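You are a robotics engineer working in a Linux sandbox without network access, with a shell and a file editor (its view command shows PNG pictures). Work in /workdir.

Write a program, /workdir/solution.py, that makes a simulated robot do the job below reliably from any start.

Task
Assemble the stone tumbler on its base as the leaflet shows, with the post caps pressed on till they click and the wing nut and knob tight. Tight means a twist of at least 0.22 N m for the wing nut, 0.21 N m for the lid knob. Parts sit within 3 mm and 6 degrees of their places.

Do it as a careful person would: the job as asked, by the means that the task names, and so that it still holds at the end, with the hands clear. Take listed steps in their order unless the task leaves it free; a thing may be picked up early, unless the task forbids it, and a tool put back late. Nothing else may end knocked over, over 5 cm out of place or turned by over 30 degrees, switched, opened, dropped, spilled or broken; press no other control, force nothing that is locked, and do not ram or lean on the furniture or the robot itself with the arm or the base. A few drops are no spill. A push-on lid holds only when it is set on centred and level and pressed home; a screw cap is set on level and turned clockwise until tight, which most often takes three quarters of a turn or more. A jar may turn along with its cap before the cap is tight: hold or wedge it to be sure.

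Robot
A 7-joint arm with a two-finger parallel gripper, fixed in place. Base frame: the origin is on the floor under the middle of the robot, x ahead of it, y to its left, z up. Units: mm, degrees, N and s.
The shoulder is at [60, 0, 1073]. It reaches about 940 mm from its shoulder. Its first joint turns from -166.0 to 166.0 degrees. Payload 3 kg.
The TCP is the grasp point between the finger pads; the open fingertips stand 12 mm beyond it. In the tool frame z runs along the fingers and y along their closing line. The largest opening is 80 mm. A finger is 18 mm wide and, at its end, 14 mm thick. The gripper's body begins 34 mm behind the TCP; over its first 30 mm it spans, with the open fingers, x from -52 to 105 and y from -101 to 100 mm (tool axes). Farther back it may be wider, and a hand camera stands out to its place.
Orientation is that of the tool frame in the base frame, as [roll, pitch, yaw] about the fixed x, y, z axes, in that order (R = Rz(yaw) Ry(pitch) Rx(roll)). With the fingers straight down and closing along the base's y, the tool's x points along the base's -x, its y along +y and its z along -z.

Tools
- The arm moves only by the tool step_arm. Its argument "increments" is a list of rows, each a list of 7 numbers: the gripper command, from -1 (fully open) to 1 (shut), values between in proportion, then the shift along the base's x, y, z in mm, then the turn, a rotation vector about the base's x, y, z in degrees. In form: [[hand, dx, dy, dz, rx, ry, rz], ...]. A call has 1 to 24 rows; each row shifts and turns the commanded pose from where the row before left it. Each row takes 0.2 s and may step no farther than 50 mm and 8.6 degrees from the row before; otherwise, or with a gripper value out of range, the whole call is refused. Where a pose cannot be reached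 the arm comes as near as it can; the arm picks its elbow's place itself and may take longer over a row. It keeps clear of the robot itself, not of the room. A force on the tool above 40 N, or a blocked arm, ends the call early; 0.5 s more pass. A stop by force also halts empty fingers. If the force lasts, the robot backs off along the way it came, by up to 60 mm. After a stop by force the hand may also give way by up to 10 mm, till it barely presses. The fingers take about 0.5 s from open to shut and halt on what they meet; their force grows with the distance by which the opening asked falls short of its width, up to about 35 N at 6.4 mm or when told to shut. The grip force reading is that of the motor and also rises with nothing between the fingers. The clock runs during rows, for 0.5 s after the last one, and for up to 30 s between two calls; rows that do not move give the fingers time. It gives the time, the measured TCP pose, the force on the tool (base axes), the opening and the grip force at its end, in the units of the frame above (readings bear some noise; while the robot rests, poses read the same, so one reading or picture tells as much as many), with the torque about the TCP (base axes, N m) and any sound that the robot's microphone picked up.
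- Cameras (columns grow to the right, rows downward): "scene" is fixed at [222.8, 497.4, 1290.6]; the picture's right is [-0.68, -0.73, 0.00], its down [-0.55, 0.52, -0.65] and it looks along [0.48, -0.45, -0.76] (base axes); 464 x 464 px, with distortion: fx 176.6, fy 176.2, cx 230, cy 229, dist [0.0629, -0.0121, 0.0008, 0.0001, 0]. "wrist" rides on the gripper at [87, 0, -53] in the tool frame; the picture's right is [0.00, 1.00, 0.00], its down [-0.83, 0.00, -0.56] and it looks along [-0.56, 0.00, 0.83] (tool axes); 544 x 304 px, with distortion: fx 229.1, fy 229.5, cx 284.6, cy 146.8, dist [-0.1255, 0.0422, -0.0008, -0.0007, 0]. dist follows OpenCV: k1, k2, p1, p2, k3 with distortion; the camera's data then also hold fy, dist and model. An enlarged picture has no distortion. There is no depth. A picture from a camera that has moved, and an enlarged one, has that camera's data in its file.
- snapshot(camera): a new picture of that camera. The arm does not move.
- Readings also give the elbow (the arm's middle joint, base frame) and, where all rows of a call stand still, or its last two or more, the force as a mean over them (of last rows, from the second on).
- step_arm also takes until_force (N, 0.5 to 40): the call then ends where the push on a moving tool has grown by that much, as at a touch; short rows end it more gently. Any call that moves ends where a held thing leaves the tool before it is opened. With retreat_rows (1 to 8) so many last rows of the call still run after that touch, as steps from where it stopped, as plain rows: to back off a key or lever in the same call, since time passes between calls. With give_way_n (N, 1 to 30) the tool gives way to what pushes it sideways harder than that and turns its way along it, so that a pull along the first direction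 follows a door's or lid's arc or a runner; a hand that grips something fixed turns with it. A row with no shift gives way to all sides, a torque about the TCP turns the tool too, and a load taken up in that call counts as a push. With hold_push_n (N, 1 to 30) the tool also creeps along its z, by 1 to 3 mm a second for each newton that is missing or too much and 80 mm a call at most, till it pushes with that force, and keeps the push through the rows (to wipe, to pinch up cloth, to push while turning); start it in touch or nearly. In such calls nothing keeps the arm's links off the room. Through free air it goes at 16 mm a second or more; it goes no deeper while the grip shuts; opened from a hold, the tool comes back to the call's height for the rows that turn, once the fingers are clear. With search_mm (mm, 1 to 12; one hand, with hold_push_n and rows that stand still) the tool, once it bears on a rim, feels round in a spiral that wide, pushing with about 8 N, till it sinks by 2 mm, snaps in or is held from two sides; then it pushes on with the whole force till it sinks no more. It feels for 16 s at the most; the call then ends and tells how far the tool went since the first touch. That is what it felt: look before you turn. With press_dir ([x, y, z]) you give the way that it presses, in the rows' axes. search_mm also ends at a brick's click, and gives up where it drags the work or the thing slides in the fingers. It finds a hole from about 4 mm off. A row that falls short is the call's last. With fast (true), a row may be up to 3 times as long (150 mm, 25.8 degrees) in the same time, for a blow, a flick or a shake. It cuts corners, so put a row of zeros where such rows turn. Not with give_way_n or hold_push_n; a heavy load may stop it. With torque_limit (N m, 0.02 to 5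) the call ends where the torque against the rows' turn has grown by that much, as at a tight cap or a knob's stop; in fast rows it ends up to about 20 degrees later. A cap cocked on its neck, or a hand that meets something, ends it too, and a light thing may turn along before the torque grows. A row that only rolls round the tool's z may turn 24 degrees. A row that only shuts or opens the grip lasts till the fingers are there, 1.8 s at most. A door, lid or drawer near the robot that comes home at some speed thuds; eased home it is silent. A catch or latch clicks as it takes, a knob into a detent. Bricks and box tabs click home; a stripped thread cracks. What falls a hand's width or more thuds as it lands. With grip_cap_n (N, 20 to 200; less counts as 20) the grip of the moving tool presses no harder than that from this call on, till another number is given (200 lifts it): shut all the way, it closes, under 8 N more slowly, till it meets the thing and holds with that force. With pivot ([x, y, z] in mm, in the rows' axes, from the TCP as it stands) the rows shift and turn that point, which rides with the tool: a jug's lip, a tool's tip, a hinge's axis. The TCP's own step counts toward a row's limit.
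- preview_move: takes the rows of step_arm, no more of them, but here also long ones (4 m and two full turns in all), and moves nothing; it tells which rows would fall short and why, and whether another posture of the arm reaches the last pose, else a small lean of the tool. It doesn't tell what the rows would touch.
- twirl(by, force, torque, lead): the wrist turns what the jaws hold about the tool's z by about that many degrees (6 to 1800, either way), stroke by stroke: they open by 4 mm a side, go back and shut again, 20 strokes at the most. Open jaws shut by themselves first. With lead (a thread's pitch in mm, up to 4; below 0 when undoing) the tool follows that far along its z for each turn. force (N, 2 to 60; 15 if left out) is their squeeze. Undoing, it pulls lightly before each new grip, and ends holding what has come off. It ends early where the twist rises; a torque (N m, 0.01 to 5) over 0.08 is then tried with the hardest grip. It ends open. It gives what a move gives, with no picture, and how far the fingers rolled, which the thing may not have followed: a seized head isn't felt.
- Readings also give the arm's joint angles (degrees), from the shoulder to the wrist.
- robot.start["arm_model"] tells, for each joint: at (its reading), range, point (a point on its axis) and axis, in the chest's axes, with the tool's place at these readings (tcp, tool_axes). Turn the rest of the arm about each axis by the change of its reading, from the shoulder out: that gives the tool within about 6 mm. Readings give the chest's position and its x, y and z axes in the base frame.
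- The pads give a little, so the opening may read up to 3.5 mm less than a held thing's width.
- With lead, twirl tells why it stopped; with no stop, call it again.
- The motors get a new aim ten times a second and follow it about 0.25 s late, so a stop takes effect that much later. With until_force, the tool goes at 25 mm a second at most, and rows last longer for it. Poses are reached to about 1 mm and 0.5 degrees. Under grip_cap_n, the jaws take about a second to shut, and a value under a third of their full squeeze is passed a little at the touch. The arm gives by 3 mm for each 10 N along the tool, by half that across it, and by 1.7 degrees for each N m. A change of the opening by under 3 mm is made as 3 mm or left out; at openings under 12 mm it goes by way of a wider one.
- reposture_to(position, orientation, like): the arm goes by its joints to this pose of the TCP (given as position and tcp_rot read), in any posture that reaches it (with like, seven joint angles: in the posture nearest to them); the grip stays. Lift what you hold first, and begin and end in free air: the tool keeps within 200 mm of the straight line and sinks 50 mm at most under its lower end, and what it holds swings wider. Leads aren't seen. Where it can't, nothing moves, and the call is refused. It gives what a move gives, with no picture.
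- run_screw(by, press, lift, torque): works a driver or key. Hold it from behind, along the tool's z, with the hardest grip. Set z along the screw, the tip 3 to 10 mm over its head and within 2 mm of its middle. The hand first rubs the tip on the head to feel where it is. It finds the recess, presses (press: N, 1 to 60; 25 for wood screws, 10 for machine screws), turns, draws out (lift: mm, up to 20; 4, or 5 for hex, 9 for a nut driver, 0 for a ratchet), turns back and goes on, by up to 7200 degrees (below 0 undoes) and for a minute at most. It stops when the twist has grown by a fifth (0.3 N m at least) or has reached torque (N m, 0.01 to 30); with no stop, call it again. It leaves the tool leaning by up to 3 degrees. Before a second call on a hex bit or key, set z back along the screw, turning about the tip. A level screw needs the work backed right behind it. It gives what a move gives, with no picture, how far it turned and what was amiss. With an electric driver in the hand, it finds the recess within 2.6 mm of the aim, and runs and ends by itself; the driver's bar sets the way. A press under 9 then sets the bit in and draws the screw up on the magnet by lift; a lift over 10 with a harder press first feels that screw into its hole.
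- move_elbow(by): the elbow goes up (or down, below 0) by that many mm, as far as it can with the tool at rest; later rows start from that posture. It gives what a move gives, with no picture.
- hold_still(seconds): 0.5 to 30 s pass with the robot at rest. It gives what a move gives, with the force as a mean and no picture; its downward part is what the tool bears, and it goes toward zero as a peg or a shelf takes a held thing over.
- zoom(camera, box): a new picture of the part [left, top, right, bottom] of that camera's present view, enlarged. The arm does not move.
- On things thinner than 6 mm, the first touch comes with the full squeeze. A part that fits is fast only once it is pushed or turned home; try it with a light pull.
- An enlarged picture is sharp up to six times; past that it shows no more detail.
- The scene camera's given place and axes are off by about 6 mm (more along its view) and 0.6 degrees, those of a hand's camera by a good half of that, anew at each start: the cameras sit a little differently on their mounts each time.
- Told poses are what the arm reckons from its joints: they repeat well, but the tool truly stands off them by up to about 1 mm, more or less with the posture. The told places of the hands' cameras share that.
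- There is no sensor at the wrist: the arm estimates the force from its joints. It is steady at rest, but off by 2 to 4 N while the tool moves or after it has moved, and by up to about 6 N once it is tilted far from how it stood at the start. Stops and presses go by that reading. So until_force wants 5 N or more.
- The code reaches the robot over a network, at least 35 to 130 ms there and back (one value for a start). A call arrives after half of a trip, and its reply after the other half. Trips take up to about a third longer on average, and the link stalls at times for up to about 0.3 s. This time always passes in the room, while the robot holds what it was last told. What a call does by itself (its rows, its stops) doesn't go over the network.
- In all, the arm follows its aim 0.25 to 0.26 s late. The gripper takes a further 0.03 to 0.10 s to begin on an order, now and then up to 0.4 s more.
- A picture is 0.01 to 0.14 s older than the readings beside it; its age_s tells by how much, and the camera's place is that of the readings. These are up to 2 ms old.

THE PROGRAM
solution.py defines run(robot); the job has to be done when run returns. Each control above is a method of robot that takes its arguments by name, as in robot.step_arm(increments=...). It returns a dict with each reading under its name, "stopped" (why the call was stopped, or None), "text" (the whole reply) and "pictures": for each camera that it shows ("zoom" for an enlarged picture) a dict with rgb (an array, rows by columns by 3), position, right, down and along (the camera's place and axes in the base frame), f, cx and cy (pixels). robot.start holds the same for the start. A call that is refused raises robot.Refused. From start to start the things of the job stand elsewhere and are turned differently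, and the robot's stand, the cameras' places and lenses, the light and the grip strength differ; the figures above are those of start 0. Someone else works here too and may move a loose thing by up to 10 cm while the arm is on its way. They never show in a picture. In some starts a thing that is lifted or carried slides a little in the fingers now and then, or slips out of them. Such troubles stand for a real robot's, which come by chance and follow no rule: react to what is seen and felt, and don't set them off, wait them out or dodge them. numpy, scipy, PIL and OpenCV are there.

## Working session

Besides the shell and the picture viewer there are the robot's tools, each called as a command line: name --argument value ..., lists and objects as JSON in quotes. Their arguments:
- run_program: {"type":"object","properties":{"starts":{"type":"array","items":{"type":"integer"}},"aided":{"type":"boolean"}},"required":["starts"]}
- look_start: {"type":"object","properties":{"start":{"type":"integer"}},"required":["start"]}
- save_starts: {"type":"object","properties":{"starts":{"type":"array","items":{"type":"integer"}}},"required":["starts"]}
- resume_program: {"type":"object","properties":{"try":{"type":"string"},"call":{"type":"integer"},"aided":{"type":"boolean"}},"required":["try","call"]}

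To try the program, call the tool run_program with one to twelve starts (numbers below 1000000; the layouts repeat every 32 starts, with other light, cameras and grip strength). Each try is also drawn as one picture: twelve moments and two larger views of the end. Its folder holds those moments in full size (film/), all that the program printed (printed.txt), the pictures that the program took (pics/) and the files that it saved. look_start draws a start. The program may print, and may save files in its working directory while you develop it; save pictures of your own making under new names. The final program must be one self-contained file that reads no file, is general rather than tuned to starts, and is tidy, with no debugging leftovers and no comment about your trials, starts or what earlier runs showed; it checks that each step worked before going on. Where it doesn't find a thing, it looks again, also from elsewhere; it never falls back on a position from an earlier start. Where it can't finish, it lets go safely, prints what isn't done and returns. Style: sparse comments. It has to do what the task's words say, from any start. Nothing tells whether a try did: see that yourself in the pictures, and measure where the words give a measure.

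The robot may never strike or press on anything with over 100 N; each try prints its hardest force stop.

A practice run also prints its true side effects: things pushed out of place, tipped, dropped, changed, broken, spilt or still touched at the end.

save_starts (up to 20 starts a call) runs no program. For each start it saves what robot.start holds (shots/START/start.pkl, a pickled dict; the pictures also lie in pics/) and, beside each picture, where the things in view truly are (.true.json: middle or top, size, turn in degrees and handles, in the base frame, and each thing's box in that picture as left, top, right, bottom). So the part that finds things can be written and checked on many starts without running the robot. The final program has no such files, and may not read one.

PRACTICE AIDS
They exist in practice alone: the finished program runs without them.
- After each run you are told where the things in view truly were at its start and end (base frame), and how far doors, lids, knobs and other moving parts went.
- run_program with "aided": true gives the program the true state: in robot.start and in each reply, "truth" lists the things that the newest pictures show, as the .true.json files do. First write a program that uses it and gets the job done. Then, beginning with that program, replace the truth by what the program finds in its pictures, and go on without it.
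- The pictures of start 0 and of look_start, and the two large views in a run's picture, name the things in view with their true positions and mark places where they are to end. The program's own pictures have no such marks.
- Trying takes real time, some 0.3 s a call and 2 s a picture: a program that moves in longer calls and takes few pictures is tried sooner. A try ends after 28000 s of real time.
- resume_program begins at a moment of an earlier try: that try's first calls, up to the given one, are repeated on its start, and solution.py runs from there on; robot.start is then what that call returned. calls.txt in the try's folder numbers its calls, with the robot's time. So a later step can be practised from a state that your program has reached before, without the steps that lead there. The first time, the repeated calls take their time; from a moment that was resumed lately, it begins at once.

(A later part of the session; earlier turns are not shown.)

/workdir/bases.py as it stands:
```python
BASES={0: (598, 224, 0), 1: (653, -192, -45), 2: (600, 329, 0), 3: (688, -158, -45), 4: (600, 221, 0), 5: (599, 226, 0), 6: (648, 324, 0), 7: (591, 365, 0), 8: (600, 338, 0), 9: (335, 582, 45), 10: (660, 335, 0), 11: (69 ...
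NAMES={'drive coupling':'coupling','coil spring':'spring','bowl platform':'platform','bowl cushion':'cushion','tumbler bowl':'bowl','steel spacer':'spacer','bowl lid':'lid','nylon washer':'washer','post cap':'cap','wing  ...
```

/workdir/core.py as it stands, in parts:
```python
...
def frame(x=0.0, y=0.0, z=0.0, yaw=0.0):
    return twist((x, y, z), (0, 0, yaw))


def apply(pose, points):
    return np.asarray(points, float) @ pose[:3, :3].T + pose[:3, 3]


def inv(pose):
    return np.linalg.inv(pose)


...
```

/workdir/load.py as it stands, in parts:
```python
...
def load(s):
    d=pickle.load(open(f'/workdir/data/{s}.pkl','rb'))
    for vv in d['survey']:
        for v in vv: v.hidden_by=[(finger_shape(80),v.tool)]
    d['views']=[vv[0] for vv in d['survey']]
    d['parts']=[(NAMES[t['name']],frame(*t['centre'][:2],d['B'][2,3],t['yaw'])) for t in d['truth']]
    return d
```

```bash
cd /workdir; sed -n 205,330p p6_job.py; cat p1_geom.py | sed -n 1,140p
```

```text
            doubts = sum(kind == other and apart(pose, mirage) < 6 for other, mirage in self.mirages)
            doubts += 2 * all((inv(bench.base) @ pose)[:2, 3] > LEAFLET_CORNER)
            return score * colour ** 0.5 * 0.7 ** doubts, Part(form, pose)

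        seen = [sighting(old.form, old.pose) for old in known if old.kind == kind]
        if sum(rating > 0.45 for rating, _ in seen) < count:
            seen += [sighting(form, place) for form in (forms(kind) if self.disturbed else [kind])
                     for place, _ in likely_places(form, views, bench.base @ TABLE_MIDDLE, TABLE_REACH, count + 6)]
        return seen

    def inspect(self, part, others):
        """Looks at a part from three sides to see how it lies; None if it isn't there."""
        views, blockers = [], self.bench.solids(self.bench.fitted + others)
        far = np.linalg.norm(part.pose[:2, 3] - SHOULDER[:2]) > 580
        for yaw, tilt in ((180 * far, 25), (90, 0), (-90, 0)):
            self.look_at(apply(part.pose, (0, 0, 10)), yaw, tilt)
            views.append(self.arm.zoom(part.bounds(part.pose, 18)))
        matches = [(*attitude(form, part.pose, views, blockers), form) for form in forms(part.kind)]
        pose, score, form = max(matches, key=lambda match: match[1] * (1.12 if 'upturned' in match[2] else 1))
        log('inspect', untwist(pose)[[0, 1, 5]], *[f'{m[2]} {m[1]:.2f}' for m in matches])  #DBG
        for view in views: keep('inspect', form, pose, view, blockers)  #DBG
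        return Part(form, pose) if score > 0.48 else None

    def take_stock(self, attempt):
        """Finds the parts that are still to be fitted."""
        bench, views, known, inspected = self.bench, [], self.bench.loose, []
        wanted = Counter(seat.kind for step in bench.steps for seat in step)
        bench.loose = known + [Part('platform', bench.base)] * ('platform' in wanted)

        def confirmed(part, plain):
            for old in known:
                if plain and old.form == part.form and apart(old.pose, part.pose) < 3:
                    return old
            if plain and not (self.disturbed and forms(part.kind) != [part.kind]):
                return part
            for earlier, result in inspected:
                if earlier.kind == part.kind and apart(earlier.pose, part.pose) < 12:
                    return result
            inspected.append((part, self.inspect(part, found)))
            return inspected[-1][1]

        def lacking(kind):
            return sum(part.kind == kind for part in found) < wanted[kind]

        def free(part):
            return (np.abs((inv(bench.base) @ part.pose)[:2, 3]).max() > 76 and
                    all(apart(part.pose, other.pose) > 0.6 * (part.size + other.size) for other in found))

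        for k, least in ((attempt, PLAIN), (attempt + 1, FAINT)):
            views += self.survey(apply(frame(yaw=140 * k), (35 * bool(k), 0, 0)))
            seen, found = [s for kind, count in wanted.items() for s in self.sightings(kind, count, views, known)], []
            for rating, part in sorted(seen, key=lambda s: -s[0] - (s[0] > PLAIN and s[1].kind == 'bowl')):
                if rating > least and lacking(part.kind) and free(part):
                    if (part := confirmed(part, rating > PLAIN)) and free(part):
                        found.append(part)
                        log('found', part.form, untwist(part.pose)[[0, 1, 5]], rating)  #DBG
            if len(found) == sum(wanted.values()):
                break
        bench.loose, self.disturbed = found, True
        for old in known:
            if lacking(old.kind) and bench.steps and old.seat in bench.steps[0] and self.seen_seated(old, 0.15):
                bench.note(old)

    # ------------------------------------------------------------ taking a part

    def sideways(self, tool):
        """The yaw a quarter turn from the tool's, on the side with room in the last joint."""
        yaw = unwound(yaw_of(tool), tool[:3, 3])
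        return yaw - np.copysign(90, yaw - azimuth(tool[:3, 3]) - np.mean(YAW_RANGE))

    def sight_loose(self, part, reach):
        view, blockers = self.arm.zoom(part.bounds(part.pose, 8 + reach)), self.bench.solids(self.bench.parts(part))
        pose = identify(part.form, part.pose, [view], blockers, reach, 1.0)[0]
        pose, score, _ = identify(part.form, pose, [view], blockers, 1.0, 0.5)
        freedom = (2, 2, 0, 0, 0, 3 * bool(LOOKS[part.form].period))
        fit = Fit(part.shape, pose, [view], freedom, blockers=blockers, reach=0.8)
        log('  sight', part.kind, untwist(inv(part.pose) @ fit.pose)[[0, 1, 5]], score, _, fit.quality)  #DBG
        keep('table', part.form, fit.pose, view, blockers)  #DBG
        return fit.pose, view, score

    def approach(self, grasp):
        """Brings the hand over the part, measuring it from two sides on the way."""
        part = grasp.part
        height = 45 + 0.6 * part.size
        hover = raised(part.pose @ grasp.tool, height)
        yaw = self.sideways(hover)
        asides = [*(frame(*part.pose[:3, 3], share * wrap(yaw - yaw_of(hover))) @ frame(*-part.pose[:3, 3]) @ hover
                    for share in (1, 0.5, 0)), *(hand_pose(hover[:3, 3], yaw, tilt) for tilt in (0, 20, -15))]
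        asides = np.array([raised(tool, max(self.clearance(tool, hover) - tool[2, 3], 0)) for tool in asides])
        self.travel(asides[(self.bench.strain(asides) + (0, 2, 6, 0.1, 0.3, 0.5)).argmin()], grasp.hold.opening)
        first = self.sight_loose(part, 6)
        if first[2] > 0.3:
            part.pose = first[0]
        self.travel(raised(part.pose @ grasp.tool, height), down=height)
        pose, view, score = self.sight_loose(part, 4)
        if score < 0.3:
            self.mirages.append((part.kind, part.pose))
            if part.fallen:
                self.bench.loose.remove(part)
            raise Trouble(f'the {part.kind} is not where it was seen')
        agreed = first[2] > 0.3 and apart(first[0], pose) < 4
        part.pose = crossing([first[0], pose], [first[1], view]) if agreed else pose
        log('  crossing', untwist(inv(frame(yaw=yaw_of(hover))) @ frame(*(part.pose - pose)[:3, 3]))[:2])  #DBG

    def sight_load(self, slide):
        """Where the held part seems to be in the tool's frame, up to `slide` lower than before; None if unclear."""
        part, held = self.load.part, self.load.seen
        view = self.arm.zoom(part.bounds(self.arm.pose @ held, 8))
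        pivot = frame(*view.tool[:3, 3], yaw_of(view.tool))

        def slid(z, swing=0):
            return pivot @ twist((0, 0, z), (0, swing, 0)) @ inv(pivot) @ view.tool @ held

        if part.size > 40:
            freedom = (0.5, 0.7, 2, 1.5, 2, 2)
            fits = [Fit(part.shape, slid(z, swing), [view], freedom, about=pivot, reach=2.0)
                    for z in range(0, -slide - 1, -4) for swing in (0, -4, 4)[:slide + 1]]
            pose = max(fits, key=lambda fit: fit.quality + 0.04 * (fit is fits[0])).pose
        else:
            freedom = (0, 0.3, 2, 0, 0, 0)
            pose = best_match(part.shape, [slid(z) for z in np.arange(-slide - 2, 2.1, 0.5)], [view], step=0.7)[0]
        fit = Fit(part.shape, pose, [view], freedom, about=pivot, reach=0.6)
        score = max(best_match(part.shape, [p], [view], step=0.7)[1] for p in (pose, fit.pose))
        log('  held', untwist(inv(pivot) @ fit.pose @ inv(view.tool @ held) @ pivot), score, fit.quality)  #DBG
        keep('held', part.form, view.tool @ held, view, [])  #DBG
        return inv(view.tool) @ fit.pose if score > 0.28 else None
"""Assembles the stone tumbler: finds the parts by their outlines and stacks them in the leaflet's order."""
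from collections import Counter
from contextlib import suppress
from functools import cache, cached_property, reduce
from itertools import product
from typing import NamedTuple

import cv2
import numpy as np
from scipy.optimize import least_squares
from scipy.spatial import ConvexHull, KDTree
from scipy.spatial.transform import Rotation

TABLE = 730.0
SHOULDER = np.array([60.0, 0.0, 1073.0])


class Trouble(Exception):
    """A step did not work."""


# ---------------------------------------------------------------- poses (4 x 4; mm, degrees)

def twist(move=(0, 0, 0), turn=(0, 0, 0)):
    pose = np.eye(4)
    pose[:3, :3] = Rotation.from_rotvec(turn, degrees=True).as_matrix()
    pose[:3, 3] = move
    return pose


def untwist(pose):
    return np.r_[pose[:3, 3], Rotation.from_matrix(pose[:3, :3]).as_rotvec(degrees=True)]


def frame(x=0.0, y=0.0, z=0.0, yaw=0.0):
    return twist((x, y, z), (0, 0, yaw))


def apply(pose, points):
    return np.asarray(points, float) @ pose[:3, :3].T + pose[:3, 3]


def inv(pose):
    return np.linalg.inv(pose)


def unit(v):
    return v / np.maximum(np.linalg.norm(v, axis=-1, keepdims=True), 1e-9)


def wrap(angle, period=360.0):
    return (angle + period / 2) % period - period / 2


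def heading(v):
    return np.degrees(np.arctan2(v[..., 1], v[..., 0]))


def azimuth(point):
    return heading(np.asarray(point)[..., :2] - SHOULDER[:2])


def apart(a, b):
    return np.linalg.norm(a[:2, 3] - b[:2, 3])


def span(reach, step):
    return np.arange(-int(reach / step), int(reach / step) + 1) * float(step)


DOWN = np.diag([-1.0, 1.0, -1.0, 1.0])


def hand_pose(point, yaw, tilt=0.0):
    """Fingers down; at yaw 0 the camera is on the -x side, and a positive tilt raises it."""
    return frame(*point, yaw) @ DOWN @ twist(turn=(0, tilt, 0))


def yaw_of(tool):
    r = tool @ DOWN
    return np.degrees(np.arctan2(r[..., 1, 0] - r[..., 0, 1], r[..., 0, 0] + r[..., 1, 1]))


# ---------------------------------------------------------------- shapes

class Lathe:
    """A solid of revolution; the profile runs anticlockwise in (r, z), and bends by over `crease` degrees show."""

    def __init__(self, profile, at=(0, 0, 0), crease=32):
        self.profile = np.array(profile, float)
        self.at = np.r_[at, 0.0][:3]
        self.run = np.roll(self.profile, -1, 0) - self.profile
        self.normal = unit(self.run[:, ::-1] * (1, -1))
        self.sharp = (self.normal * np.roll(self.normal, 1, 0)).sum(1) < np.cos(np.radians(crease))
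        size = (self.profile.max(0) * 10 + 12).astype(int)
        mask = np.zeros(size[::-1], np.uint8)
        cv2.fillPoly(mask, [np.round(self.profile * 10 + (0, 5)).astype(np.int32)], 1)
        self.mask = cv2.erode(mask, np.ones((5, 5))) > 0

    def contains(self, points):
        p = points - self.at
        col = np.minimum(np.hypot(p[..., 0], p[..., 1]) * 10 + 0.5, self.mask.shape[1] - 1)
        row = np.clip(p[..., 2] * 10 + 5.5, 0, self.mask.shape[0] - 1)
        return self.mask[row.astype(int), col.astype(int)]

    def skin(self, step):
        rings = np.vstack([np.linspace(p, p + d, int(np.hypot(*d) / step) + 2) for p, d in zip(self.profile, self.run)])
        return np.vstack([circle(r, z, n=int(2 * np.pi * r / step) + 1) for r, z in rings]) + self.at

    def edges(self, eye, step):
        eye = eye - self.at
        rho, toward = np.hypot(eye[0], eye[1]) + 1e-6, np.arctan2(eye[1], eye[0])
        for i, ((r, z), (dr, dz), (nr, nz)) in enumerate(zip(self.profile, self.run, self.normal)):
            if r > 0:
                a = np.linspace(0, 2 * np.pi, max(12, int(2 * np.pi * r / step)), endpoint=False)
                front = [n[0] * (rho * np.cos(a - toward) - r) + n[1] * (eye[2] - z) > 0
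                         for n in self.normal[[i - 1, i]]]
                a = a[front[0] | front[1] if self.sharp[i] else front[0] ^ front[1]]
                yield (self.at + np.c_[r * np.cos(a), r * np.sin(a), z + 0 * a],
                       np.c_[-np.sin(a), np.cos(a), 0 * a])
            if nr > 0.05 and abs(r + nz / nr * (z - eye[2])) < rho:
                side = np.arccos((r + nz / nr * (z - eye[2])) / rho)
                for a in (toward - side, toward + side):
                    out = np.array([np.cos(a), np.sin(a), 0])
                    start = self.at + r * out + (0, 0, z)
                    yield along(start, start + dr * out + (0, 0, dz), step)


class Hull:
    """The convex hull of some points."""

    def __init__(self, points):
        hull = ConvexHull(points)
        self.corners = hull.points[hull.vertices]
        self.planes = np.unique(hull.equations.round(4), axis=0)
        self.lines = []
        for f, others in enumerate(hull.neighbors):
            for k, g in enumerate(others):
                normals = hull.equations[[f, g], :3]
                if f < g and normals[0] @ normals[1] < 0.9999:
```

```bash
cd /workdir; for f in t59.py t58.py t55.py lay2.py off.py load.py dry.py; do echo "=== $f"; cat $f; done; ls
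```

```text
=== t59.py
from lay2 import *
B,parts=real2(24)
R=Fake(); j=R.job=Dry(R); j.B=B; j.notes=[]; b=j.bench=Bench(B); b.loose=[Part(*g) for g in parts]
for st in STEPS[:4]:
    for s in st:
        p=next(p for p in b.loose if p.kind==s.kind); p.pose=b.target(s); p.seat=s; b.note(p)
bowl=next(p for p in b.loose if p.kind=='bowl')
j.swing(40); j.travel(hand_pose(apply(B,(0,0,244)),170))
core.log=lambda *a:print(*a) if a[0]=='  swing' else 0
h=HOLDS['bowl'][0]; T=b.terrain(bowl.pose,b.parts(bowl))
for yaw in (-80,156):
  for side in (71.6,-71.6):
    tool=frame(*bowl.pose[:3,3],yaw)@h.tool(40,side); l,w,f=posture(tool[None]); sd=unit(w-l)
    print(yaw,apply(inv(B),tool[:3,3]).round(),'rate',T.rate(tool[None],20)[0],'strain',strain(tool[None]),'wrist',apply(inv(B),w).round(),'roll',heading(np.einsum('ni,nij->nj',sd,tool[None][:,:3,:2])))
tool=frame(*bowl.pose[:3,3],-80)@h.tool(40,71.6)
tool=min((frame(*bowl.pose[:3,3],-80)@h.tool(40,s) for s in (71.6,-71.6)),key=lambda t:t[0,3])
g=Grasp(1,bowl,h,inv(bowl.pose)@tool,b.steps[0][0])
o=Job.swing_elbow
def sw(s,poses,room):
    tr,balls,aside=s.arm.linkage.foresee(s.arm.angles,poses); print(' before',s.arm.angles.round(),'end',tr[-1].round(),'room',room(balls),aside); o(s,poses,room)
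    tr,balls,aside=s.arm.linkage.foresee(s.arm.angles,poses); print(' after',s.arm.angles.round(),'end',tr[-1].round(),'room',room(balls),aside)
Job.swing_elbow=sw
j.approach(g); print(R.q.round(),R.events,R.rooms)
=== t58.py
from lay2 import *
import sys
t=Dry.take
def take(s,g): s.last=g.part.kind; print('TAKE',g.part.kind,round(g.cost,1),g.seat.guide,yaw_of(g.part.pose@g.tool).round()); t(s,g)
Dry.take=take
tr=Job.travel
def travel(s,goal,opening=None,down=0.):
    on=getattr(s,'last',0)==sys.argv[2]
    if on:
        room=s.bench.room(); r=s.route(goal); print('travel',[(apply(inv(s.B),p[:3,3]).round().tolist(),round(yaw_of(p))) for p in r],'q',s.arm.angles.round(),'nominal',s.bench.strain(goal[None]),apply(inv(s.B),posture(raised(goal,-down)[None])[1]))
    core.log=(lambda *a:print(*a) if a[0]=='  swing' else 0) if on else (lambda *a:0)
    tr(s,goal,opening,down)
Job.travel=travel
B,parts=real2(int(sys.argv[1])); print(dry(B,parts))
=== t55.py
from dry import *
from bases import *
import json,glob
def real(s):
    x,y,yaw=BASES[s]; B=frame(x,y,730,yaw); got=[]
    for n in (s,s+32,s+64,s+96):
        for f in glob.glob(f'shots/{n}/pics/*.true.json'):
            d=json.load(open(f)); d=d if isinstance(d,list) else d.get('things',d.get('truth'))
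            for t in d:
                c=t.get('centre') or t.get('middle')
                if t['name'] in NAMES and c:
                    P=frame(c[0],c[1],730,t.get('yaw',0))
                    if all(apart(P,q)>12 for _,q in got): got.append((NAMES[t['name']],P))
    b=Bench(B); b.loose=[Part(*g) for g in got]
    for k,n in (Counter(s.kind for st in STEPS for s in st)-Counter(k for k,_ in got)).items():
        for _ in range(n):
            p=Part(k,B); p.pose=b.target(next(b.free_spots(p))); b.loose.append(p); got.append((k,p.pose))
    return B,got
def one(s):
    B,parts=real(s); r=dry(B,parts); return f"{s} {len(parts)} "+' '.join(f'{k}={v}' for k,v in r.items() if v or k=='ok')
if __name__=='__main__':
    from multiprocessing import Pool
    with Pool(2) as p:
        for s in p.imap_unordered(one,eval(sys.argv[1])): print(s,flush=True)
=== lay2.py
from dry import *
T={24:((447.7,475.5,0),"drive coupling middle [393.0, 242.0, 746.0], turned -43.0 degrees; coil spring middle [320.0, 309.0, 747.0], turned -26.0 degrees; coil spring middle [606.0, 425.0, 747.0], turned 167.0 degrees; coil spring middle [264.0, 553.0, 747.0], turned 86.0 degrees; coil spring middle [282.0, 454.0, 747.0], turned 126.0 degrees; bowl platform middle [506.0, 202.0, 794.0], turned 90.0 degrees; bowl cushion middle [478.0, 329.0, 735.0], turned -147.0 degrees; tumbler bowl middle [509.0, 697.0, 767.0], turned -54.0 degrees; steel spacer middle [553.0, 374.0, 735.0], turned -160.0 degrees; bowl lid middle [289.0, 705.0, 744.0], turned 164.0 degrees; nylon washer middle [333.0, 427.0, 735.0], turned 41.0 degrees; post cap middle [278.0, 291.0, 740.0], turned -106.0 degrees; post cap middle [404.0, 324.0, 740.0], turned 30.0 degrees; post cap middle [316.0, 160.0, 740.0], turned 161.0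 degrees; post cap middle [242.0, 159.0, 740.0], turned 38.0 degrees; wing nut middle [647.0, 363.0, 739.0], turned 99.0 degrees; lid knob middle [322.0, 223.0, 739.0], turned -152.0 degrees"),
21:((648,375,0),"drive coupling middle [495.0, 121.0, 746.0], turned 18.0 degrees; coil spring middle [441.0, 465.0, 747.0], turned 93.0 degrees; coil spring middle [408.0, 520.0, 747.0], turned -101.0 degrees; coil spring middle [628.0, 40.0, 747.0], turned 110.0 degrees; coil spring middle [841.0, 304.0, 747.0], turned -43.0 degrees; bowl platform middle [656.0, 147.0, 794.0], turned -94.0 degrees; bowl cushion middle [488.0, 307.0, 735.0], turned 137.0 degrees; tumbler bowl middle [705.0, 537.0, 767.0], turned 169.0 degrees; steel spacer middle [505.0, 421.0, 735.0], turned 127.0 degrees; bowl lid middle [517.0, 587.0, 744.0], turned -92.0 degrees; nylon washer middle [508.0, 57.0, 735.0], turned -57.0 degrees; post cap middle [543.0, 151.0, 740.0], turned 91.0 degrees; post cap middle [822.0, 366.0, 740.0], turned -14.0 degrees; post cap middle [557.0, 329.0, 740.0], turned -10.0 degrees; post cap middle [775.0, 380.0, 740.0], turned 10.0 degrees; wing nut middle [582.0, 264.0, 739.0], turned 169.0 degrees"),
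22:((648,275,0),"drive coupling middle [505.0, 149.0, 746.0], turned -112.0 degrees; coil spring middle [454.0, 160.0, 747.0], turned 65.0 degrees; coil spring middle [491.0, -2.0, 747.0], turned 34.0 degrees; coil spring middle [502.0, 221.0, 747.0], turned 33.0 degrees; bowl platform middle [742.0, 21.0, 794.0], turned -77.0 degrees; bowl cushion middle [555.0, -2.0, 735.0], turned -70.0 degrees; tumbler bowl middle [699.0, 473.0, 767.0], turned -177.0 degrees; steel spacer middle [572.0, 99.0, 735.0], turned 100.0 degrees; bowl lid middle [511.0, 548.0, 744.0], turned 82.0 degrees; nylon washer middle [438.0, 37.0, 735.0], turned 143.0 degrees; post cap middle [798.0, 309.0, 740.0], turned -107.0 degrees; post cap middle [627.0, 86.0, 740.0], turned -59.0 degrees; post cap middle [535.0, 276.0, 740.0], turned -156.0 degrees; post cap middle [599.0, 146.0, 740.0], turned 72.0 degrees; wing nut middle [454.0, 95.0, 739.0], turned -145.0 degrees; lid knob middle [662.0, 145.0, 739.0], turned -149.0 degrees"),
23:((598,275,0),"drive coupling middle [376.0, 75.0, 746.0], turned 159.0 degrees; coil spring middle [562.0, 390.0, 747.0], turned -34.0 degrees; coil spring middle [655.0, 446.0, 747.0], turned -84.0 degrees; coil spring middle [488.0, 324.0, 747.0], turned -109.0 degrees; coil spring middle [426.0, 29.0, 747.0], turned -59.0 degrees; bowl platform middle [630.0, 61.0, 794.0], turned -91.0 degrees; bowl cushion middle [502.0, 1.0, 735.0], turned -55.0 degrees; tumbler bowl middle [656.0, 592.0, 767.0], turned 150.0 degrees; steel spacer middle [498.0, 157.0, 735.0], turned -90.0 degrees; bowl lid middle [445.0, 616.0, 744.0], turned -167.0 degrees; nylon washer middle [396.0, -53.0, 735.0], turned -30.0 degrees; post cap middle [426.0, 460.0, 740.0], turned -104.0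 degrees; post cap middle [474.0, 271.0, 740.0], turned -71.0 degrees; post cap middle [736.0, 231.0, 740.0], turned 34.0 degrees; post cap middle [408.0, 165.0, 740.0], turned -79.0 degrees; wing nut middle [449.0, 93.0, 739.0], turned -2.0 degrees"),
25:((688,-228,-45),"drive coupling middle [553.0, -268.0, 746.0], turned 81.0 degrees; coil spring middle [615.0, -21.0, 747.0], turned -168.0 degrees; coil spring middle [554.0, -183.0, 747.0], turned 50.0 degrees; coil spring middle [393.0, -401.0, 747.0], turned 71.0 degrees; coil spring middle [802.0, -310.0, 747.0], turned 96.0 degrees; bowl platform middle [602.0, -390.0, 794.0], turned 149.0 degrees; bowl cushion middle [519.0, -505.0, 735.0], turned -102.0 degrees; tumbler bowl middle [895.0, -133.0, 767.0], turned 135.0 degrees; steel spacer middle [420.0, -337.0, 735.0], turned 177.0 degrees; bowl lid middle [723.0, 68.0, 744.0], turned 139.0 degrees; nylon washer middle [446.0, -261.0, 735.0], turned 102.0 degrees; post cap middle [769.0, -53.0, 740.0], turned -110.0 degrees; post cap middle [494.0, -196.0, 740.0], turned 81.0 degrees; post cap middle [504.0, -298.0, 740.0], turned -119.0 degrees; post cap middle [513.0, -242.0, 740.0], turned -12.0 degrees; wing nut middle [319.0, -310.0, 739.0], turned 174.0 degrees"),
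}
def real2(s):
    (x,y,yaw),text=T[s]; B=frame(x,y,730,yaw); got=parse(text); b=Bench(B); b.loose=[Part(*g) for g in got]
    for k,n in (Counter(s.kind for st in STEPS for s in st)-Counter(k for k,_ in got)).items():
        for _ in range(n):
            p=Part(k,B); p.pose=b.target(next(b.free_spots(p))); b.loose.append(p); got.append((k,p.pose))
    return B,got
=== off.py
from dbg import *
import core, glob, os
core.log=lambda *a:None; core.keep=lambda *a:None
def setup(d):
    w0=pic(d+'/pics/000_wrist.png'); st=pickle.load(open('shots/0/start.pkl','rb'))
    T0=twist(st['position'],Rotation.from_euler('xyz',st['tcp_rot'],degrees=True).as_rotvec(degrees=True)); br=inv(T0)@View(st['pictures']['wrist']).told
    def view(n,mount=np.eye(4),gap=80):
        f=glob.glob(f'{d}/pics/{n:03d}_*.png')[0]; v=View(pic(f),mount); v.tool=v.told@inv(br); v.gap=gap; v.hidden_by=[(finger_shape(gap),v.tool)]; return v
    zs=[int(os.path.basename(f)[:3]) for f in sorted(glob.glob(d+'/pics/*_zoom.png'))]; ws=[int(os.path.basename(f)[:3]) for f in sorted(glob.glob(d+'/pics/*_wrist.png'))]
    zs=[n for n in zs if n>ws[1]][:8]; first=view(ws[1]); B=facing(likely_places('base',[first],frame(*first.tool[:2,3],730),(150,150),1)[0][0])
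    mount,off,B=calibrate([view(n) for n in zs[:6]],B,[view(zs[6],gap=30),view(zs[7],gap=55)])
    return B,(lambda n,gap=80:view(n,mount,gap)),ws[2:]
=== load.py
from dbg import *
from bases import NAMES
STARTS=[0,1,3,5,6,9,11,14,15]
def load(s):
    d=pickle.load(open(f'/workdir/data/{s}.pkl','rb'))
    for vv in d['survey']:
        for v in vv: v.hidden_by=[(finger_shape(80),v.tool)]
    d['views']=[vv[0] for vv in d['survey']]
    d['parts']=[(NAMES[t['name']],frame(*t['centre'][:2],d['B'][2,3],t['yaw'])) for t in d['truth']]
    return d
=== dry.py
"""kinematic dry run of the whole Job"""
import os; os.environ['OMP_NUM_THREADS']=os.environ['OPENBLAS_NUM_THREADS']='1'
import core, pickle, sys, time, types
from core import *
cv2.setNumThreads(1); np.set_printoptions(precision=1,suppress=True,linewidth=200)
START=pickle.load(open('shots/0/start.pkl','rb'))
core.log=lambda *a:None; core.keep=lambda *a:None
def where():
    f=sys._getframe(); out=[]
    while f:
        if isinstance(f.f_locals.get('self'),Job) and f.f_code.co_name not in('assemble','advance','travel'): out.append(f.f_code.co_name)
        f=f.f_back
    return '<'.join(out[:2])
class Fake:
    class Refused(Exception): pass
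    def __init__(s):
        s.start=START; s.L=Linkage(START); s.q=np.array(START['joint angles']); s.cmd=s.L.place(s.q)[0]; s.gap=80; s.width=0; s.events=[]; s.job=None; s.rooms={}; s.rows=0; s.stretch={}
        s.start={**START,**s.reply()}
    def reply(s,**k):
        P=s.L.place(s.q)[0]
        return {'position':P[:3,3].tolist(),'tcp_rot':Rotation.from_matrix(P[:3,:3]).as_euler('xyz',degrees=True).tolist(),'finger_gap':s.gap,'joint angles':s.q.tolist(),'ft_force':[0,0,0],'moment':[0,0,0],'gripper_force':0,'stopped':None,'t':s.rows*.2,**k}
    def step_arm(s,increments,**o):
        assert len(increments)<=24
        Q=[]; P=[]; extra={}
        for r in increments:
            s.rows+=1; s.gap=max(40*(1-r[0]),s.width if r[0]==1 else 0)
            if not any(r[1:]): continue
            c=twist(turn=r[4:])@s.cmd; c[:3,3]=s.cmd[:3,3]+r[1:4]; s.cmd=c
            for _ in range(4):
                s.q=s.L.step(s.q,c); e=untwist(inv(s.L.place(s.q)[0])@c)
                if np.abs(e).max()<.2: break
            Q.append(s.q); P.append(c)
            if np.linalg.norm(e[:3])>3 or np.linalg.norm(e[3:])>2:
                s.events.append(f'OUT {where()} r{np.linalg.norm(c[:2,3]-SHOULDER[:2]):.0f} z{c[2,3]:.0f} q{s.q.round()}'); s.cmd=s.L.place(s.q)[0]; extra={'out of reach':1}; break
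        if Q and s.job.bench:
            j=s.job; key=(len(j.bench.fitted),len(j.bench.loose),id(j.load),j.load and 0)
            if getattr(s,'key',None)!=key:
                s.key=key; keep=j.bench.loose; j.bench.loose=[p for p in keep if not(j.load and p is j.load.part)]; s.room=j.bench.room(); j.bench.loose=keep
            balls=np.vstack([s.L.foresee(q,[p])[1] for q,p in list(zip(Q,P))[::2]]); w=where()
            s.rooms[w]=min(s.rooms.get(w,99),s.room(balls))
        if Q:
            w=where(); s.stretch[w]=max(s.stretch.get(w,0),max(np.linalg.norm(s.L.place(q)[1][5]-SHOULDER) for q in Q))
        return s.reply(**extra)
    def reposture_to(s,position,orientation,like):
        c=twist(position,Rotation.from_euler('xyz',orientation,degrees=True).as_rotvec(degrees=True)); q=np.array(like,float)
        for _ in range(10): q=s.L.step(q,c)
        s.q=q; s.cmd=s.L.place(q)[0]; return s.reply()
    def twirl(s,**k): return s.reply(stopped='torque asked',**{'fingers rolled':0})
    def move_elbow(s,by): return s.reply()
class V:
    def __init__(s,arm): s.tool=arm.pose; s.pose=arm.camera(); s.eye=s.pose[:3,3]
class F:
    def __init__(s,shape,pose,*a,**k): s.pose=pose; s.quality=1
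Arm.snapshot=lambda s:V(s); Arm.zoom=lambda s,p:V(s)
core.Fit=F; core.best_match=lambda sh,poses,*a,**k:(poses[len(poses)//2],1.0); core.identify=lambda k,p,*a:(p,1.,1.)
class Dry(Job):
    def guess_base(s,p): return [s.B]
    def take_stock(s,a):
        first=not s.bench.loose
        s.bench.loose=s.bench.loose or [Part(k,p) for k,p in s.parts]; s.survey(np.zeros(2))
    def sight_load(s,slide): return s.load.seen
    def take(s,g):
        s.robot.width=g.hold.width; p=g.part
        if not g.seat.guide or g.cost>10: s.notes.append(f"{p.kind} r{np.linalg.norm(p.pose[:2,3]-SHOULDER[:2]):.0f} c{g.cost:.0f}{'->T' if not g.seat.guide else ''}")
        Job.take(s,g)
    def press_home(s): return True
    def sight_nut(s,nut):
        s.strokes+=1; s.robot.width=17; nut.pose[2,3]=s.B[2,3]+NUT_SEAT
        if s.strokes>s.nstrokes: nut.fast=True; raise Done
    def tighten_nut(s,nut):
        s.strokes=0
        try: Job.tighten_nut(s,nut)
        except Done: s.robot.width=0
class Done(Exception): pass
def dry(B,parts,nstrokes=5):
    R=Fake(); j=R.job=Dry(R); j.B=B; j.parts=parts; j.notes=[]; j.nstrokes=nstrokes
    core.likely_places=lambda *a:[(B,1)]; core.calibrate=lambda v,b,f:(np.eye(4),np.eye(4),B)
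    core.print=lambda t:R.events.append(t[9:60]) if 'stopped on its way' not in t else 0
    j.assemble()
    if j.bench:
        with suppress(Trouble): j.travel(j.hub())
    ev={}
    for e in R.events: ev.setdefault(e.split(' q[')[0],[e,0])[1]+=1
    return dict(ok=not j.undone(),events=[f'{e} x{n}' for e,n in ev.values()],notes=j.notes,rooms={k:round(v) for k,v in R.rooms.items() if v<5},stretch={k:round(v) for k,v in R.stretch.items() if v>706},t=round(R.rows*.2))
RAD=dict(spring=9.5,coupling=19,platform=85,cap=9,cushion=27,bowl=74,spacer=14,nut=21,lid=75,washer=12,knob=16)
def stand(u,v,yaw=0): return frame(*SHOULDER[:2],730,yaw)@frame(u,v)
def layout(seed,B):
    r=np.random.default_rng(seed)
    for _ in range(50):
      parts=[]
      for k in['bowl','lid','platform','cushion','coupling','nut','knob','spacer','washer']+['spring']*4+['cap']*4:
        for _ in range(500):
            lo,hi={'bowl':((20,130),(118,335)),'lid':((-150,180),(-75,370)),'platform':((25,-300),(105,-165))}.get(k,((-235+RAD[k],-355+RAD[k]),(185,200)))
            p=r.uniform(lo,hi); P=B@frame(*p,0,r.uniform(0,360)); rr=np.linalg.norm(P[:2,3]-SHOULDER[:2])
            db=min(np.linalg.norm(np.maximum(np.abs(p)-75,0)),np.linalg.norm(np.maximum(np.abs(p)-(13,98),0)))-RAD[k]
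            dc=np.linalg.norm(np.vstack([np.linspace(a,b,20) for a,b in zip(CABLE,CABLE[1:])])[:,:2]-p,axis=1).min()-RAD[k]
            if db>(-3 if k=='bowl' else 13) and dc>8 and 275<rr<(890 if RAD[k]>50 else 810) and all(apart(P,q)>RAD[k]+RAD[kk]+(14 if 'bowl' in(k,kk) else 20) for kk,q in parts): parts.append((k,P)); break
        else: break
      else: return parts
def parse(text):
    import re
    from bases import NAMES
    return [(NAMES[m[0]],frame(float(m[1]),float(m[2]),730,float(m[3]))) for m in re.findall(r'(\w+ \w+) middle \[(\S+), (\S+), \S+\], turned (\S+)',text)]
def one(a):
    u,v,seed=a; B=stand(u,v,[0,-45,45][seed%3]*(seed%3<2 or v/u<.6)); parts=layout(seed,B); t=time.time()
    if not parts: return f'{a} no layout'
    r=dry(B,parts); return f"{a} r{np.hypot(u,v):.0f} {time.time()-t:.0f}s "+' '.join(f'{k}={v}' for k,v in r.items() if v or k=='ok')
if __name__=='__main__':
    from multiprocessing import Pool
    with Pool(int(sys.argv[1])) as p:
        for s in p.imap_unordered(one,eval(sys.argv[2])): print(s,flush=True)
__pycache__
bak1
bases.py
build.sh
cal.pkl
collect.py
core.py
data
dbg.py
dev.py
devrun.py
dry.py
e1.py
e2.py
e3.py
ed.py
endview.py
exp.py
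exp2.py
exp3.py
final.py
ik.py
lay.py
lay2.py
load.py
m1.py
m2.py
m3.py
m4.py
m5.py
m6.py
meas.py
mont.py
o1.txt
off.py
ov.py
p1_geom.py
p2_vision.py
p3_arm.py
p4_find.py
p5_plan.py
p6_job.py
pics
rep.py
res.py
runs
s20a.pkl
s20b.pkl
shots
solution.py
start0
t1.py
t10.py
t11.py
t12.py
t13.py
t14.py
t15.py
t2.py
t20.py
t21.py
t22.py
t23.py
t24.py
t25.py
t26.py
t3.py
t30.py
t31.py
t32.py
t33.py
t34.py
t35.py
t36.py
t37.py
t38.py
t39.py
t4.py
t41.py
t42.py
t43.py
t44.py
t45.py
t46.py
t47.py
t48.py
t49.py
t5.py
t50.py
t51.py
t52.py
t53.py
t54.py
t55.py
t56.py
t57.py
t58.py
t59.py
t6.py
t7.py
t8.py
t9.py
v.png
v1.png
vers
```

```bash
cd /workdir; sed -n 140,300p p1_geom.py; cat bases.py; cat dbg.py; python3 - <<'E'
import json,glob,numpy as np
from bases import *
from core import *
for s in range(16):
    x,y,yaw=BASES[s]; B=frame(x,y,730,yaw)
    seen=set()
    for n in (s,s+32,s+64,s+96):
        for f in glob.glob(f'shots/{n}/pics/*.true.json'):
            d=json.load(open(f)); d=d if isinstance(d,list) else d.get('things',d.get('truth'))
            for t in d:
                if t['name'] not in NAMES and t['name'] not in seen:
                    seen.add(t['name'])
                    c=t.get('centre') or t.get('middle')
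                    if c and 'leaf' in t['name']: print(s,t['name'],apply(inv(B),c).round(),t.get('size'),t.get('yaw',0)-yaw)
E
```

```text
                if f < g and normals[0] @ normals[1] < 0.9999:
                    self.lines.append((*hull.points[np.delete(hull.simplices[f], k)], normals))

    def contains(self, points):
        return (points @ self.planes[:, :3].T + self.planes[:, 3]).max(-1) < -0.15

    def skin(self, step):
        axes = [np.linspace(a, b, int((b - a) / step) + 2) for a, b in zip(self.corners.min(0), self.corners.max(0))]
        points = np.stack(np.meshgrid(*axes), -1).reshape(-1, 3)
        depth = reduce(np.maximum, (points @ plane[:3] + plane[3] for plane in self.planes))
        points = points[np.abs(depth) < step / 2]
        beyond = points @ self.planes[:, :3].T + self.planes[:, 3]
        faces = points - beyond.max(1, keepdims=True) * self.planes[beyond.argmax(1), :3]
        return np.vstack([faces, self.corners, *(along(a, b, step)[0] for a, b, _ in self.lines)])

    def edges(self, eye, step):
        for a, b, normals in self.lines:
            front = normals @ (eye - a) > 0
            if front[0] != front[1] or (front[0] and normals[0] @ normals[1] < 0.92):
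                yield along(a, b, step)


class Wire:
    """Lines without a body."""

    def __init__(self, lines):
        self.lines = np.array(lines, float)

    def contains(self, points):
        return np.zeros(points.shape[:-1], bool)

    def edges(self, eye, step):
        for a, b in self.lines:
            yield along(a, b, min(step, np.linalg.norm(b - a)))


class Opening(Wire):
    """Something cut out of a solid; only its rim is drawn."""

    def __init__(self, solid, rim):
        super().__init__(list(zip(rim, np.roll(rim, 1, 0))))
        self.contains = solid.contains


def along(a, b, step):
    n = int(np.linalg.norm(b - a) / step + 0.5)
    return a + (np.arange(n)[:, None] + 0.5) / max(n, 1) * (b - a), np.tile(unit(b - a), (n, 1))


class Shape:
    def __init__(self, solids, openings=()):
        self.solids, self.openings = solids, openings

    def contains(self, points):
        inside = np.any([s.contains(points) for s in self.solids], 0)
        for opening in self.openings:
            inside &= ~opening.contains(points)
        return inside

    @cache
    def skin(self, step):
        return np.vstack([s.skin(step) for s in self.solids])

    def edges(self, eye, step):
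        pieces = [e for s in (*self.solids, *self.openings) for e in s.edges(eye, step)]
        return np.vstack([p for p, _ in pieces]), np.vstack([t for _, t in pieces])


class Tipped:
    """A shape that has fallen over by that angle, its top toward x."""

    def __init__(self, shape, angle):
        turn = twist(turn=(0, angle, 0)) @ frame(yaw=90)
        points = apply(turn, shape.skin(2.5))
        low, high = points.min(0), points.max(0)
        self.shape, self.pose = shape, frame(-(low[0] + high[0]) / 2, 0, -low[2]) @ turn

    def contains(self, points):
        return self.shape.contains(apply(inv(self.pose), points))

    def skin(self, step):
        return apply(self.pose, self.shape.skin(step))

    def edges(self, eye, step):
        points, tangents = self.shape.edges(apply(inv(self.pose), eye), step)
        return apply(self.pose, points), tangents @ self.pose[:3, :3].T


def square(half, z):
    return [(half, half, z), (-half, half, z), (-half, -half, z), (half, -half, z)]


def circle(r, z, at=(0, 0), n=16):
    a = np.arange(n) * 2 * np.pi / n
    return np.c_[at[0] + r * np.cos(a), at[1] + r * np.sin(a), z + 0 * a]


def box(xs, ys, zs):
    return Hull(list(product(xs, ys, zs)))


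def ring(outer, inner, height, bevel=0.7):
    return Lathe([(inner, 0), (outer - bevel, 0), (outer, bevel), (outer, height - bevel),
                  (outer - bevel, height), (inner, height)])


def rounded_block(half, height, r):
    arc = np.radians([0, 22.5, 45, 67.5, 90])
    ball = [(np.cos(a) * np.cos(b), np.sin(a) * np.cos(b), np.sin(b)) for a in arc for b in arc]
    corner = np.array(ball) * r + (half - r, half - r, height / 2 - r)
    return Hull(np.vstack([corner * s for s in product((1, -1), repeat=3)]) + (0, 0, height / 2))


POSTS = [p[:2] for p in square(50, 0)]
POST_TOP, SHAFT_TOP, ROD_TOP = 103.0, 68.0, 129.0
WING = [(8, 2), (14, 2), (22, 9), (21, 18.8), (15, 18.8), (8, 12)]
ROD = [(0, 4), (6.8, 4), (6.8, 51), (4.8, 53), (4.8, 70.5), (2.8, 72.5), (2.8, 114), (2.95, 114),
       (2.95, 127.8), (1.95, ROD_TOP), (0, ROD_TOP)]

SHAPES = {
    'base': Shape([rounded_block(75, 50, 5), Hull(square(5, 50) + square(5, 65) + square(3.5, SHAFT_TOP))] +
                  [Lathe([(0, 50), (4, 50), (4, 100), (2.5, POST_TOP), (0, POST_TOP)], p) for p in POSTS]),
    'spring': Shape([Lathe([(6.3, 0.5), (8.2, 0.5), (9, 2), (9, 32), (8.2, 33.5), (6.3, 33.5)], crease=120)]),
    'coupling': Shape([Hull(square(13.85, 0) + square(13.85, 32.9))],
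                      [Opening(Hull(square(5.9, -1) + square(5.9, 34)), square(5.6, 33))]),
    'platform': Shape([Hull(square(65.9, 0) + square(65.9, 4)), Lathe(ROD)],
                      [Opening(Lathe([(0, 0), (5.3, 0), (5.3, 5), (0, 5)], p), circle(5.1, 4, p)) for p in POSTS]),
    'cap': Shape([Lathe([(4.2, 0), (8.9, 0), (8.9, 17), (8.2, 18.8), (6.5, 20), (0, 20), (0, 14), (4.2, 14)],
                        crease=60)]),
    'cushion': Shape([ring(27, 7.65, 10)]),
    'bowl': Shape([Lathe([(7.4, 0), (40, 0), (58, 14), (69, 32), (73.6, 52), (73.6, 75), (69.7, 75), (69.7, 52),
                          (65, 33), (55, 17), (38, 4), (27, 4), (15, 40), (7.4, 40)])]),
    'spacer': Shape([ring(14, 5.5, 10)]),
    'nut': Shape([ring(9.6, 5.25, 12)] + [Hull([(s * r, y, z) for r, z in WING for y in (-2, 2)]) for s in (1, -1)]),
    'lid': Shape([Lathe([(3.4, 0), (69, 0), (69, 6), (75, 6), (75, 10), (18, 10), (18, 28), (3.4, 28)])]),
    'washer': Shape([ring(12, 3.5, 10)]),
    'knob': Shape([Lathe([(3.3, 0), (15.5, 0), (15.5, 11), (15, 15.3), (14.2, 17), (12.5, 18), (0, 18),
                          (0, 14), (3.3, 14)], crease=60)]),
}
SHAPES.update({f'lying {kind}': Tipped(SHAPES[kind], 90)
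               for kind in ('spring', 'coupling', 'cap', 'spacer', 'nut', 'washer', 'knob')})
SHAPES.update({f'upturned {kind}': Tipped(SHAPES[kind], 180) for kind in ('cap', 'nut', 'knob')})


@cache
def finger_shape(gap):
    solids = []
    for s in (1, -1):
        y = gap / 2
        solids.append(box((-9.5, 9.5), (s * (y - 0.5), s * (y + 15)), (-7, 12.7)))
        solids.append(Hull([(x, s * (y + dy), z) for x in (-11, 11) for dy, z in
                            ((6, -6), (16, -5), (27, -24), (27, -42), (8, -42), (9, -24))]))
    return Shape(solids)


def pad_lines(gap):
    """The crisp edges of the fingertips."""
    x, top, tip = 8.8, -5.8, 9.3
    lines = np.array([[(x, 1.5, tip), (x, 13.2, tip)], [(x, 1.5, top), (x, 8.5, top)], [(-x, 1.5, top), (-x, 7.5, top)],
                      *([(x, y, top + 1), (x, y, tip - 1)] for y in (9.46, 14.26))]) + (0, gap / 2, 0)
    return Shape([Wire(lines), Wire(lines * (1, -1, 1))])
BASES={0: (598, 224, 0), 1: (653, -192, -45), 2: (600, 329, 0), 3: (688, -158, -45), 4: (600, 221, 0), 5: (599, 226, 0), 6: (648, 324, 0), 7: (591, 365, 0), 8: (600, 338, 0), 9: (335, 582, 45), 10: (660, 335, 0), 11: (697, 275, 0), 12: (261, 572, 45), 13: (648, 215, 0), 14: (499, 325, 0), 15: (698, 126, 0)}
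NAMES={'drive coupling':'coupling','coil spring':'spring','bowl platform':'platform','bowl cushion':'cushion','tumbler bowl':'bowl','steel spacer':'spacer','bowl lid':'lid','nylon washer':'washer','post cap':'cap','wing nut':'nut','lid knob':'knob'}
import json, numpy as np, cv2, pickle
from PIL import Image
from core import *
from mont import mont
def pic(path):
    d=json.load(open(path[:-4]+'.json')); d['rgb']=np.asarray(Image.open(path).convert('RGB')); return d
def draw(view,items,blockers=(),k=2,count=400):
    a=view.rgb/255; a=(a/max(np.percentile(a,99.5),.05)).clip(0,1)**.8
    im=cv2.resize((a*255).astype('uint8'),None,fx=k,fy=k,interpolation=cv2.INTER_CUBIC)
    for shape,pose in items:
        P,_=outline(shape,pose,view,blockers,count)
        for u in view.project(P): cv2.circle(im,(int((u[0]*k+(k-1)/2)*8),int((u[1]*k+(k-1)/2)*8)),9,(0,255,0),-1,cv2.LINE_AA,3)
    return im
np.set_printoptions(precision=2,suppress=True,linewidth=160)
def lean_of(pose): return np.degrees(np.arccos(np.clip(pose[2, 2], -1, 1)))
```

```bash
cd /workdir; python3 - <<'E'
import json,glob
d=json.load(open(glob.glob('shots/0/pics/*scene*.true.json')[0])); d=d if isinstance(d,list) else d.get('things',d.get('truth'))
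for t in d: print(t)
E
ls runs/067 runs/067/* | head -40; grep -ril leaflet runs/06[4-8] --include=*.txt --include=*.json | head
```

```text
{'name': 'drive coupling', 'centre': [406.0, 40.0, 746.0], 'size': [28.0, 28.0, 33.0], 'yaw': -154.0, 'tilt': 0, 'foot_top_z': [730.0, 763.0], 'box': [279, 229, 290, 241]}
{'name': 'coil spring', 'centre': [524.0, 30.0, 747.0], 'size': [19.0, 19.0, 34.0], 'yaw': 138.0, 'tilt': 0, 'foot_top_z': [730.0, 764.0], 'box': [260, 214, 265, 222]}
{'name': 'coil spring', 'centre': [461.0, 331.0, 747.0], 'size': [19.0, 19.0, 34.0], 'yaw': 34.0, 'tilt': 0, 'foot_top_z': [730.0, 764.0], 'box': [215, 267, 221, 277]}
{'name': 'coil spring', 'centre': [580.0, 379.0, 747.0], 'size': [19.0, 19.0, 34.0], 'yaw': -102.0, 'tilt': 0, 'foot_top_z': [730.0, 764.0], 'box': [182, 253, 189, 262]}
{'name': 'coil spring', 'centre': [413.0, 138.0, 747.0], 'size': [19.0, 19.0, 34.0], 'yaw': -177.0, 'tilt': 0, 'foot_top_z': [730.0, 764.0], 'box': [264, 244, 270, 253]}
{'name': 'bowl platform', 'centre': [648.0, -36.0, 794.0], 'size': [132.0, 132.0, 129.0], 'yaw': 118.0, 'tilt': 0, 'foot_top_z': [730.0, 859.0], 'box': [235, 177, 268, 213]}
{'name': 'bowl cushion', 'centre': [483.0, -38.0, 735.0], 'size': [54.0, 54.0, 10.0], 'yaw': -90.0, 'tilt': 0, 'foot_top_z': [730.0, 740.0], 'box': [273, 212, 286, 223]}
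{'name': 'tumbler bowl', 'centre': [634.0, 498.0, 767.0], 'size': [148.0, 148.0, 75.0], 'yaw': 92.0, 'tilt': 0, 'foot_top_z': [730.0, 805.0], 'box': [111, 240, 167, 287]}
{'name': 'steel spacer', 'centre': [539.0, 96.0, 735.0], 'size': [28.0, 28.0, 10.0], 'yaw': 68.0, 'tilt': 0, 'foot_top_z': [730.0, 740.0], 'box': [246, 223, 253, 229]}
{'name': 'bowl lid', 'centre': [447.0, 454.0, 744.0], 'size': [150.0, 150.0, 28.0], 'yaw': -94.0, 'tilt': 0, 'foot_top_z': [730.0, 758.0], 'box': [162, 278, 215, 332]}
{'name': 'nylon washer', 'centre': [483.0, 192.0, 735.0], 'size': [24.0, 24.0, 10.0], 'yaw': 141.0, 'tilt': 0, 'foot_top_z': [730.0, 740.0], 'box': [239, 244, 246, 250]}
{'name': 'post cap', 'centre': [703.0, 317.0, 740.0], 'size': [18.0, 18.0, 20.0], 'yaw': -6.0, 'tilt': 0, 'foot_top_z': [730.0, 750.0], 'box': [179, 227, 185, 234]}
{'name': 'post cap', 'centre': [468.0, 64.0, 740.0], 'size': [18.0, 18.0, 20.0], 'yaw': -159.0, 'tilt': 0, 'foot_top_z': [730.0, 750.0], 'box': [265, 227, 270, 234]}
{'name': 'post cap', 'centre': [452.0, 104.0, 740.0], 'size': [18.0, 18.0, 20.0], 'yaw': 83.0, 'tilt': 0, 'foot_top_z': [730.0, 750.0], 'box': [262, 235, 267, 241]}
{'name': 'post cap', 'centre': [380.0, -7.0, 740.0], 'size': [18.0, 18.0, 20.0], 'yaw': 79.0, 'tilt': 0, 'foot_top_z': [730.0, 750.0], 'box': [293, 231, 300, 238]}
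{'name': 'wing nut', 'centre': [655.0, 92.0, 739.0], 'size': [44.0, 19.0, 19.0], 'yaw': -16.0, 'tilt': 0, 'foot_top_z': [730.0, 749.0], 'box': [228, 207, 234, 214]}ls: cannot access 'runs/067': No such file or directory
ls: cannot access 'runs/067/*': No such file or directory
grep: runs/06[4-8]: No such file or directory
```

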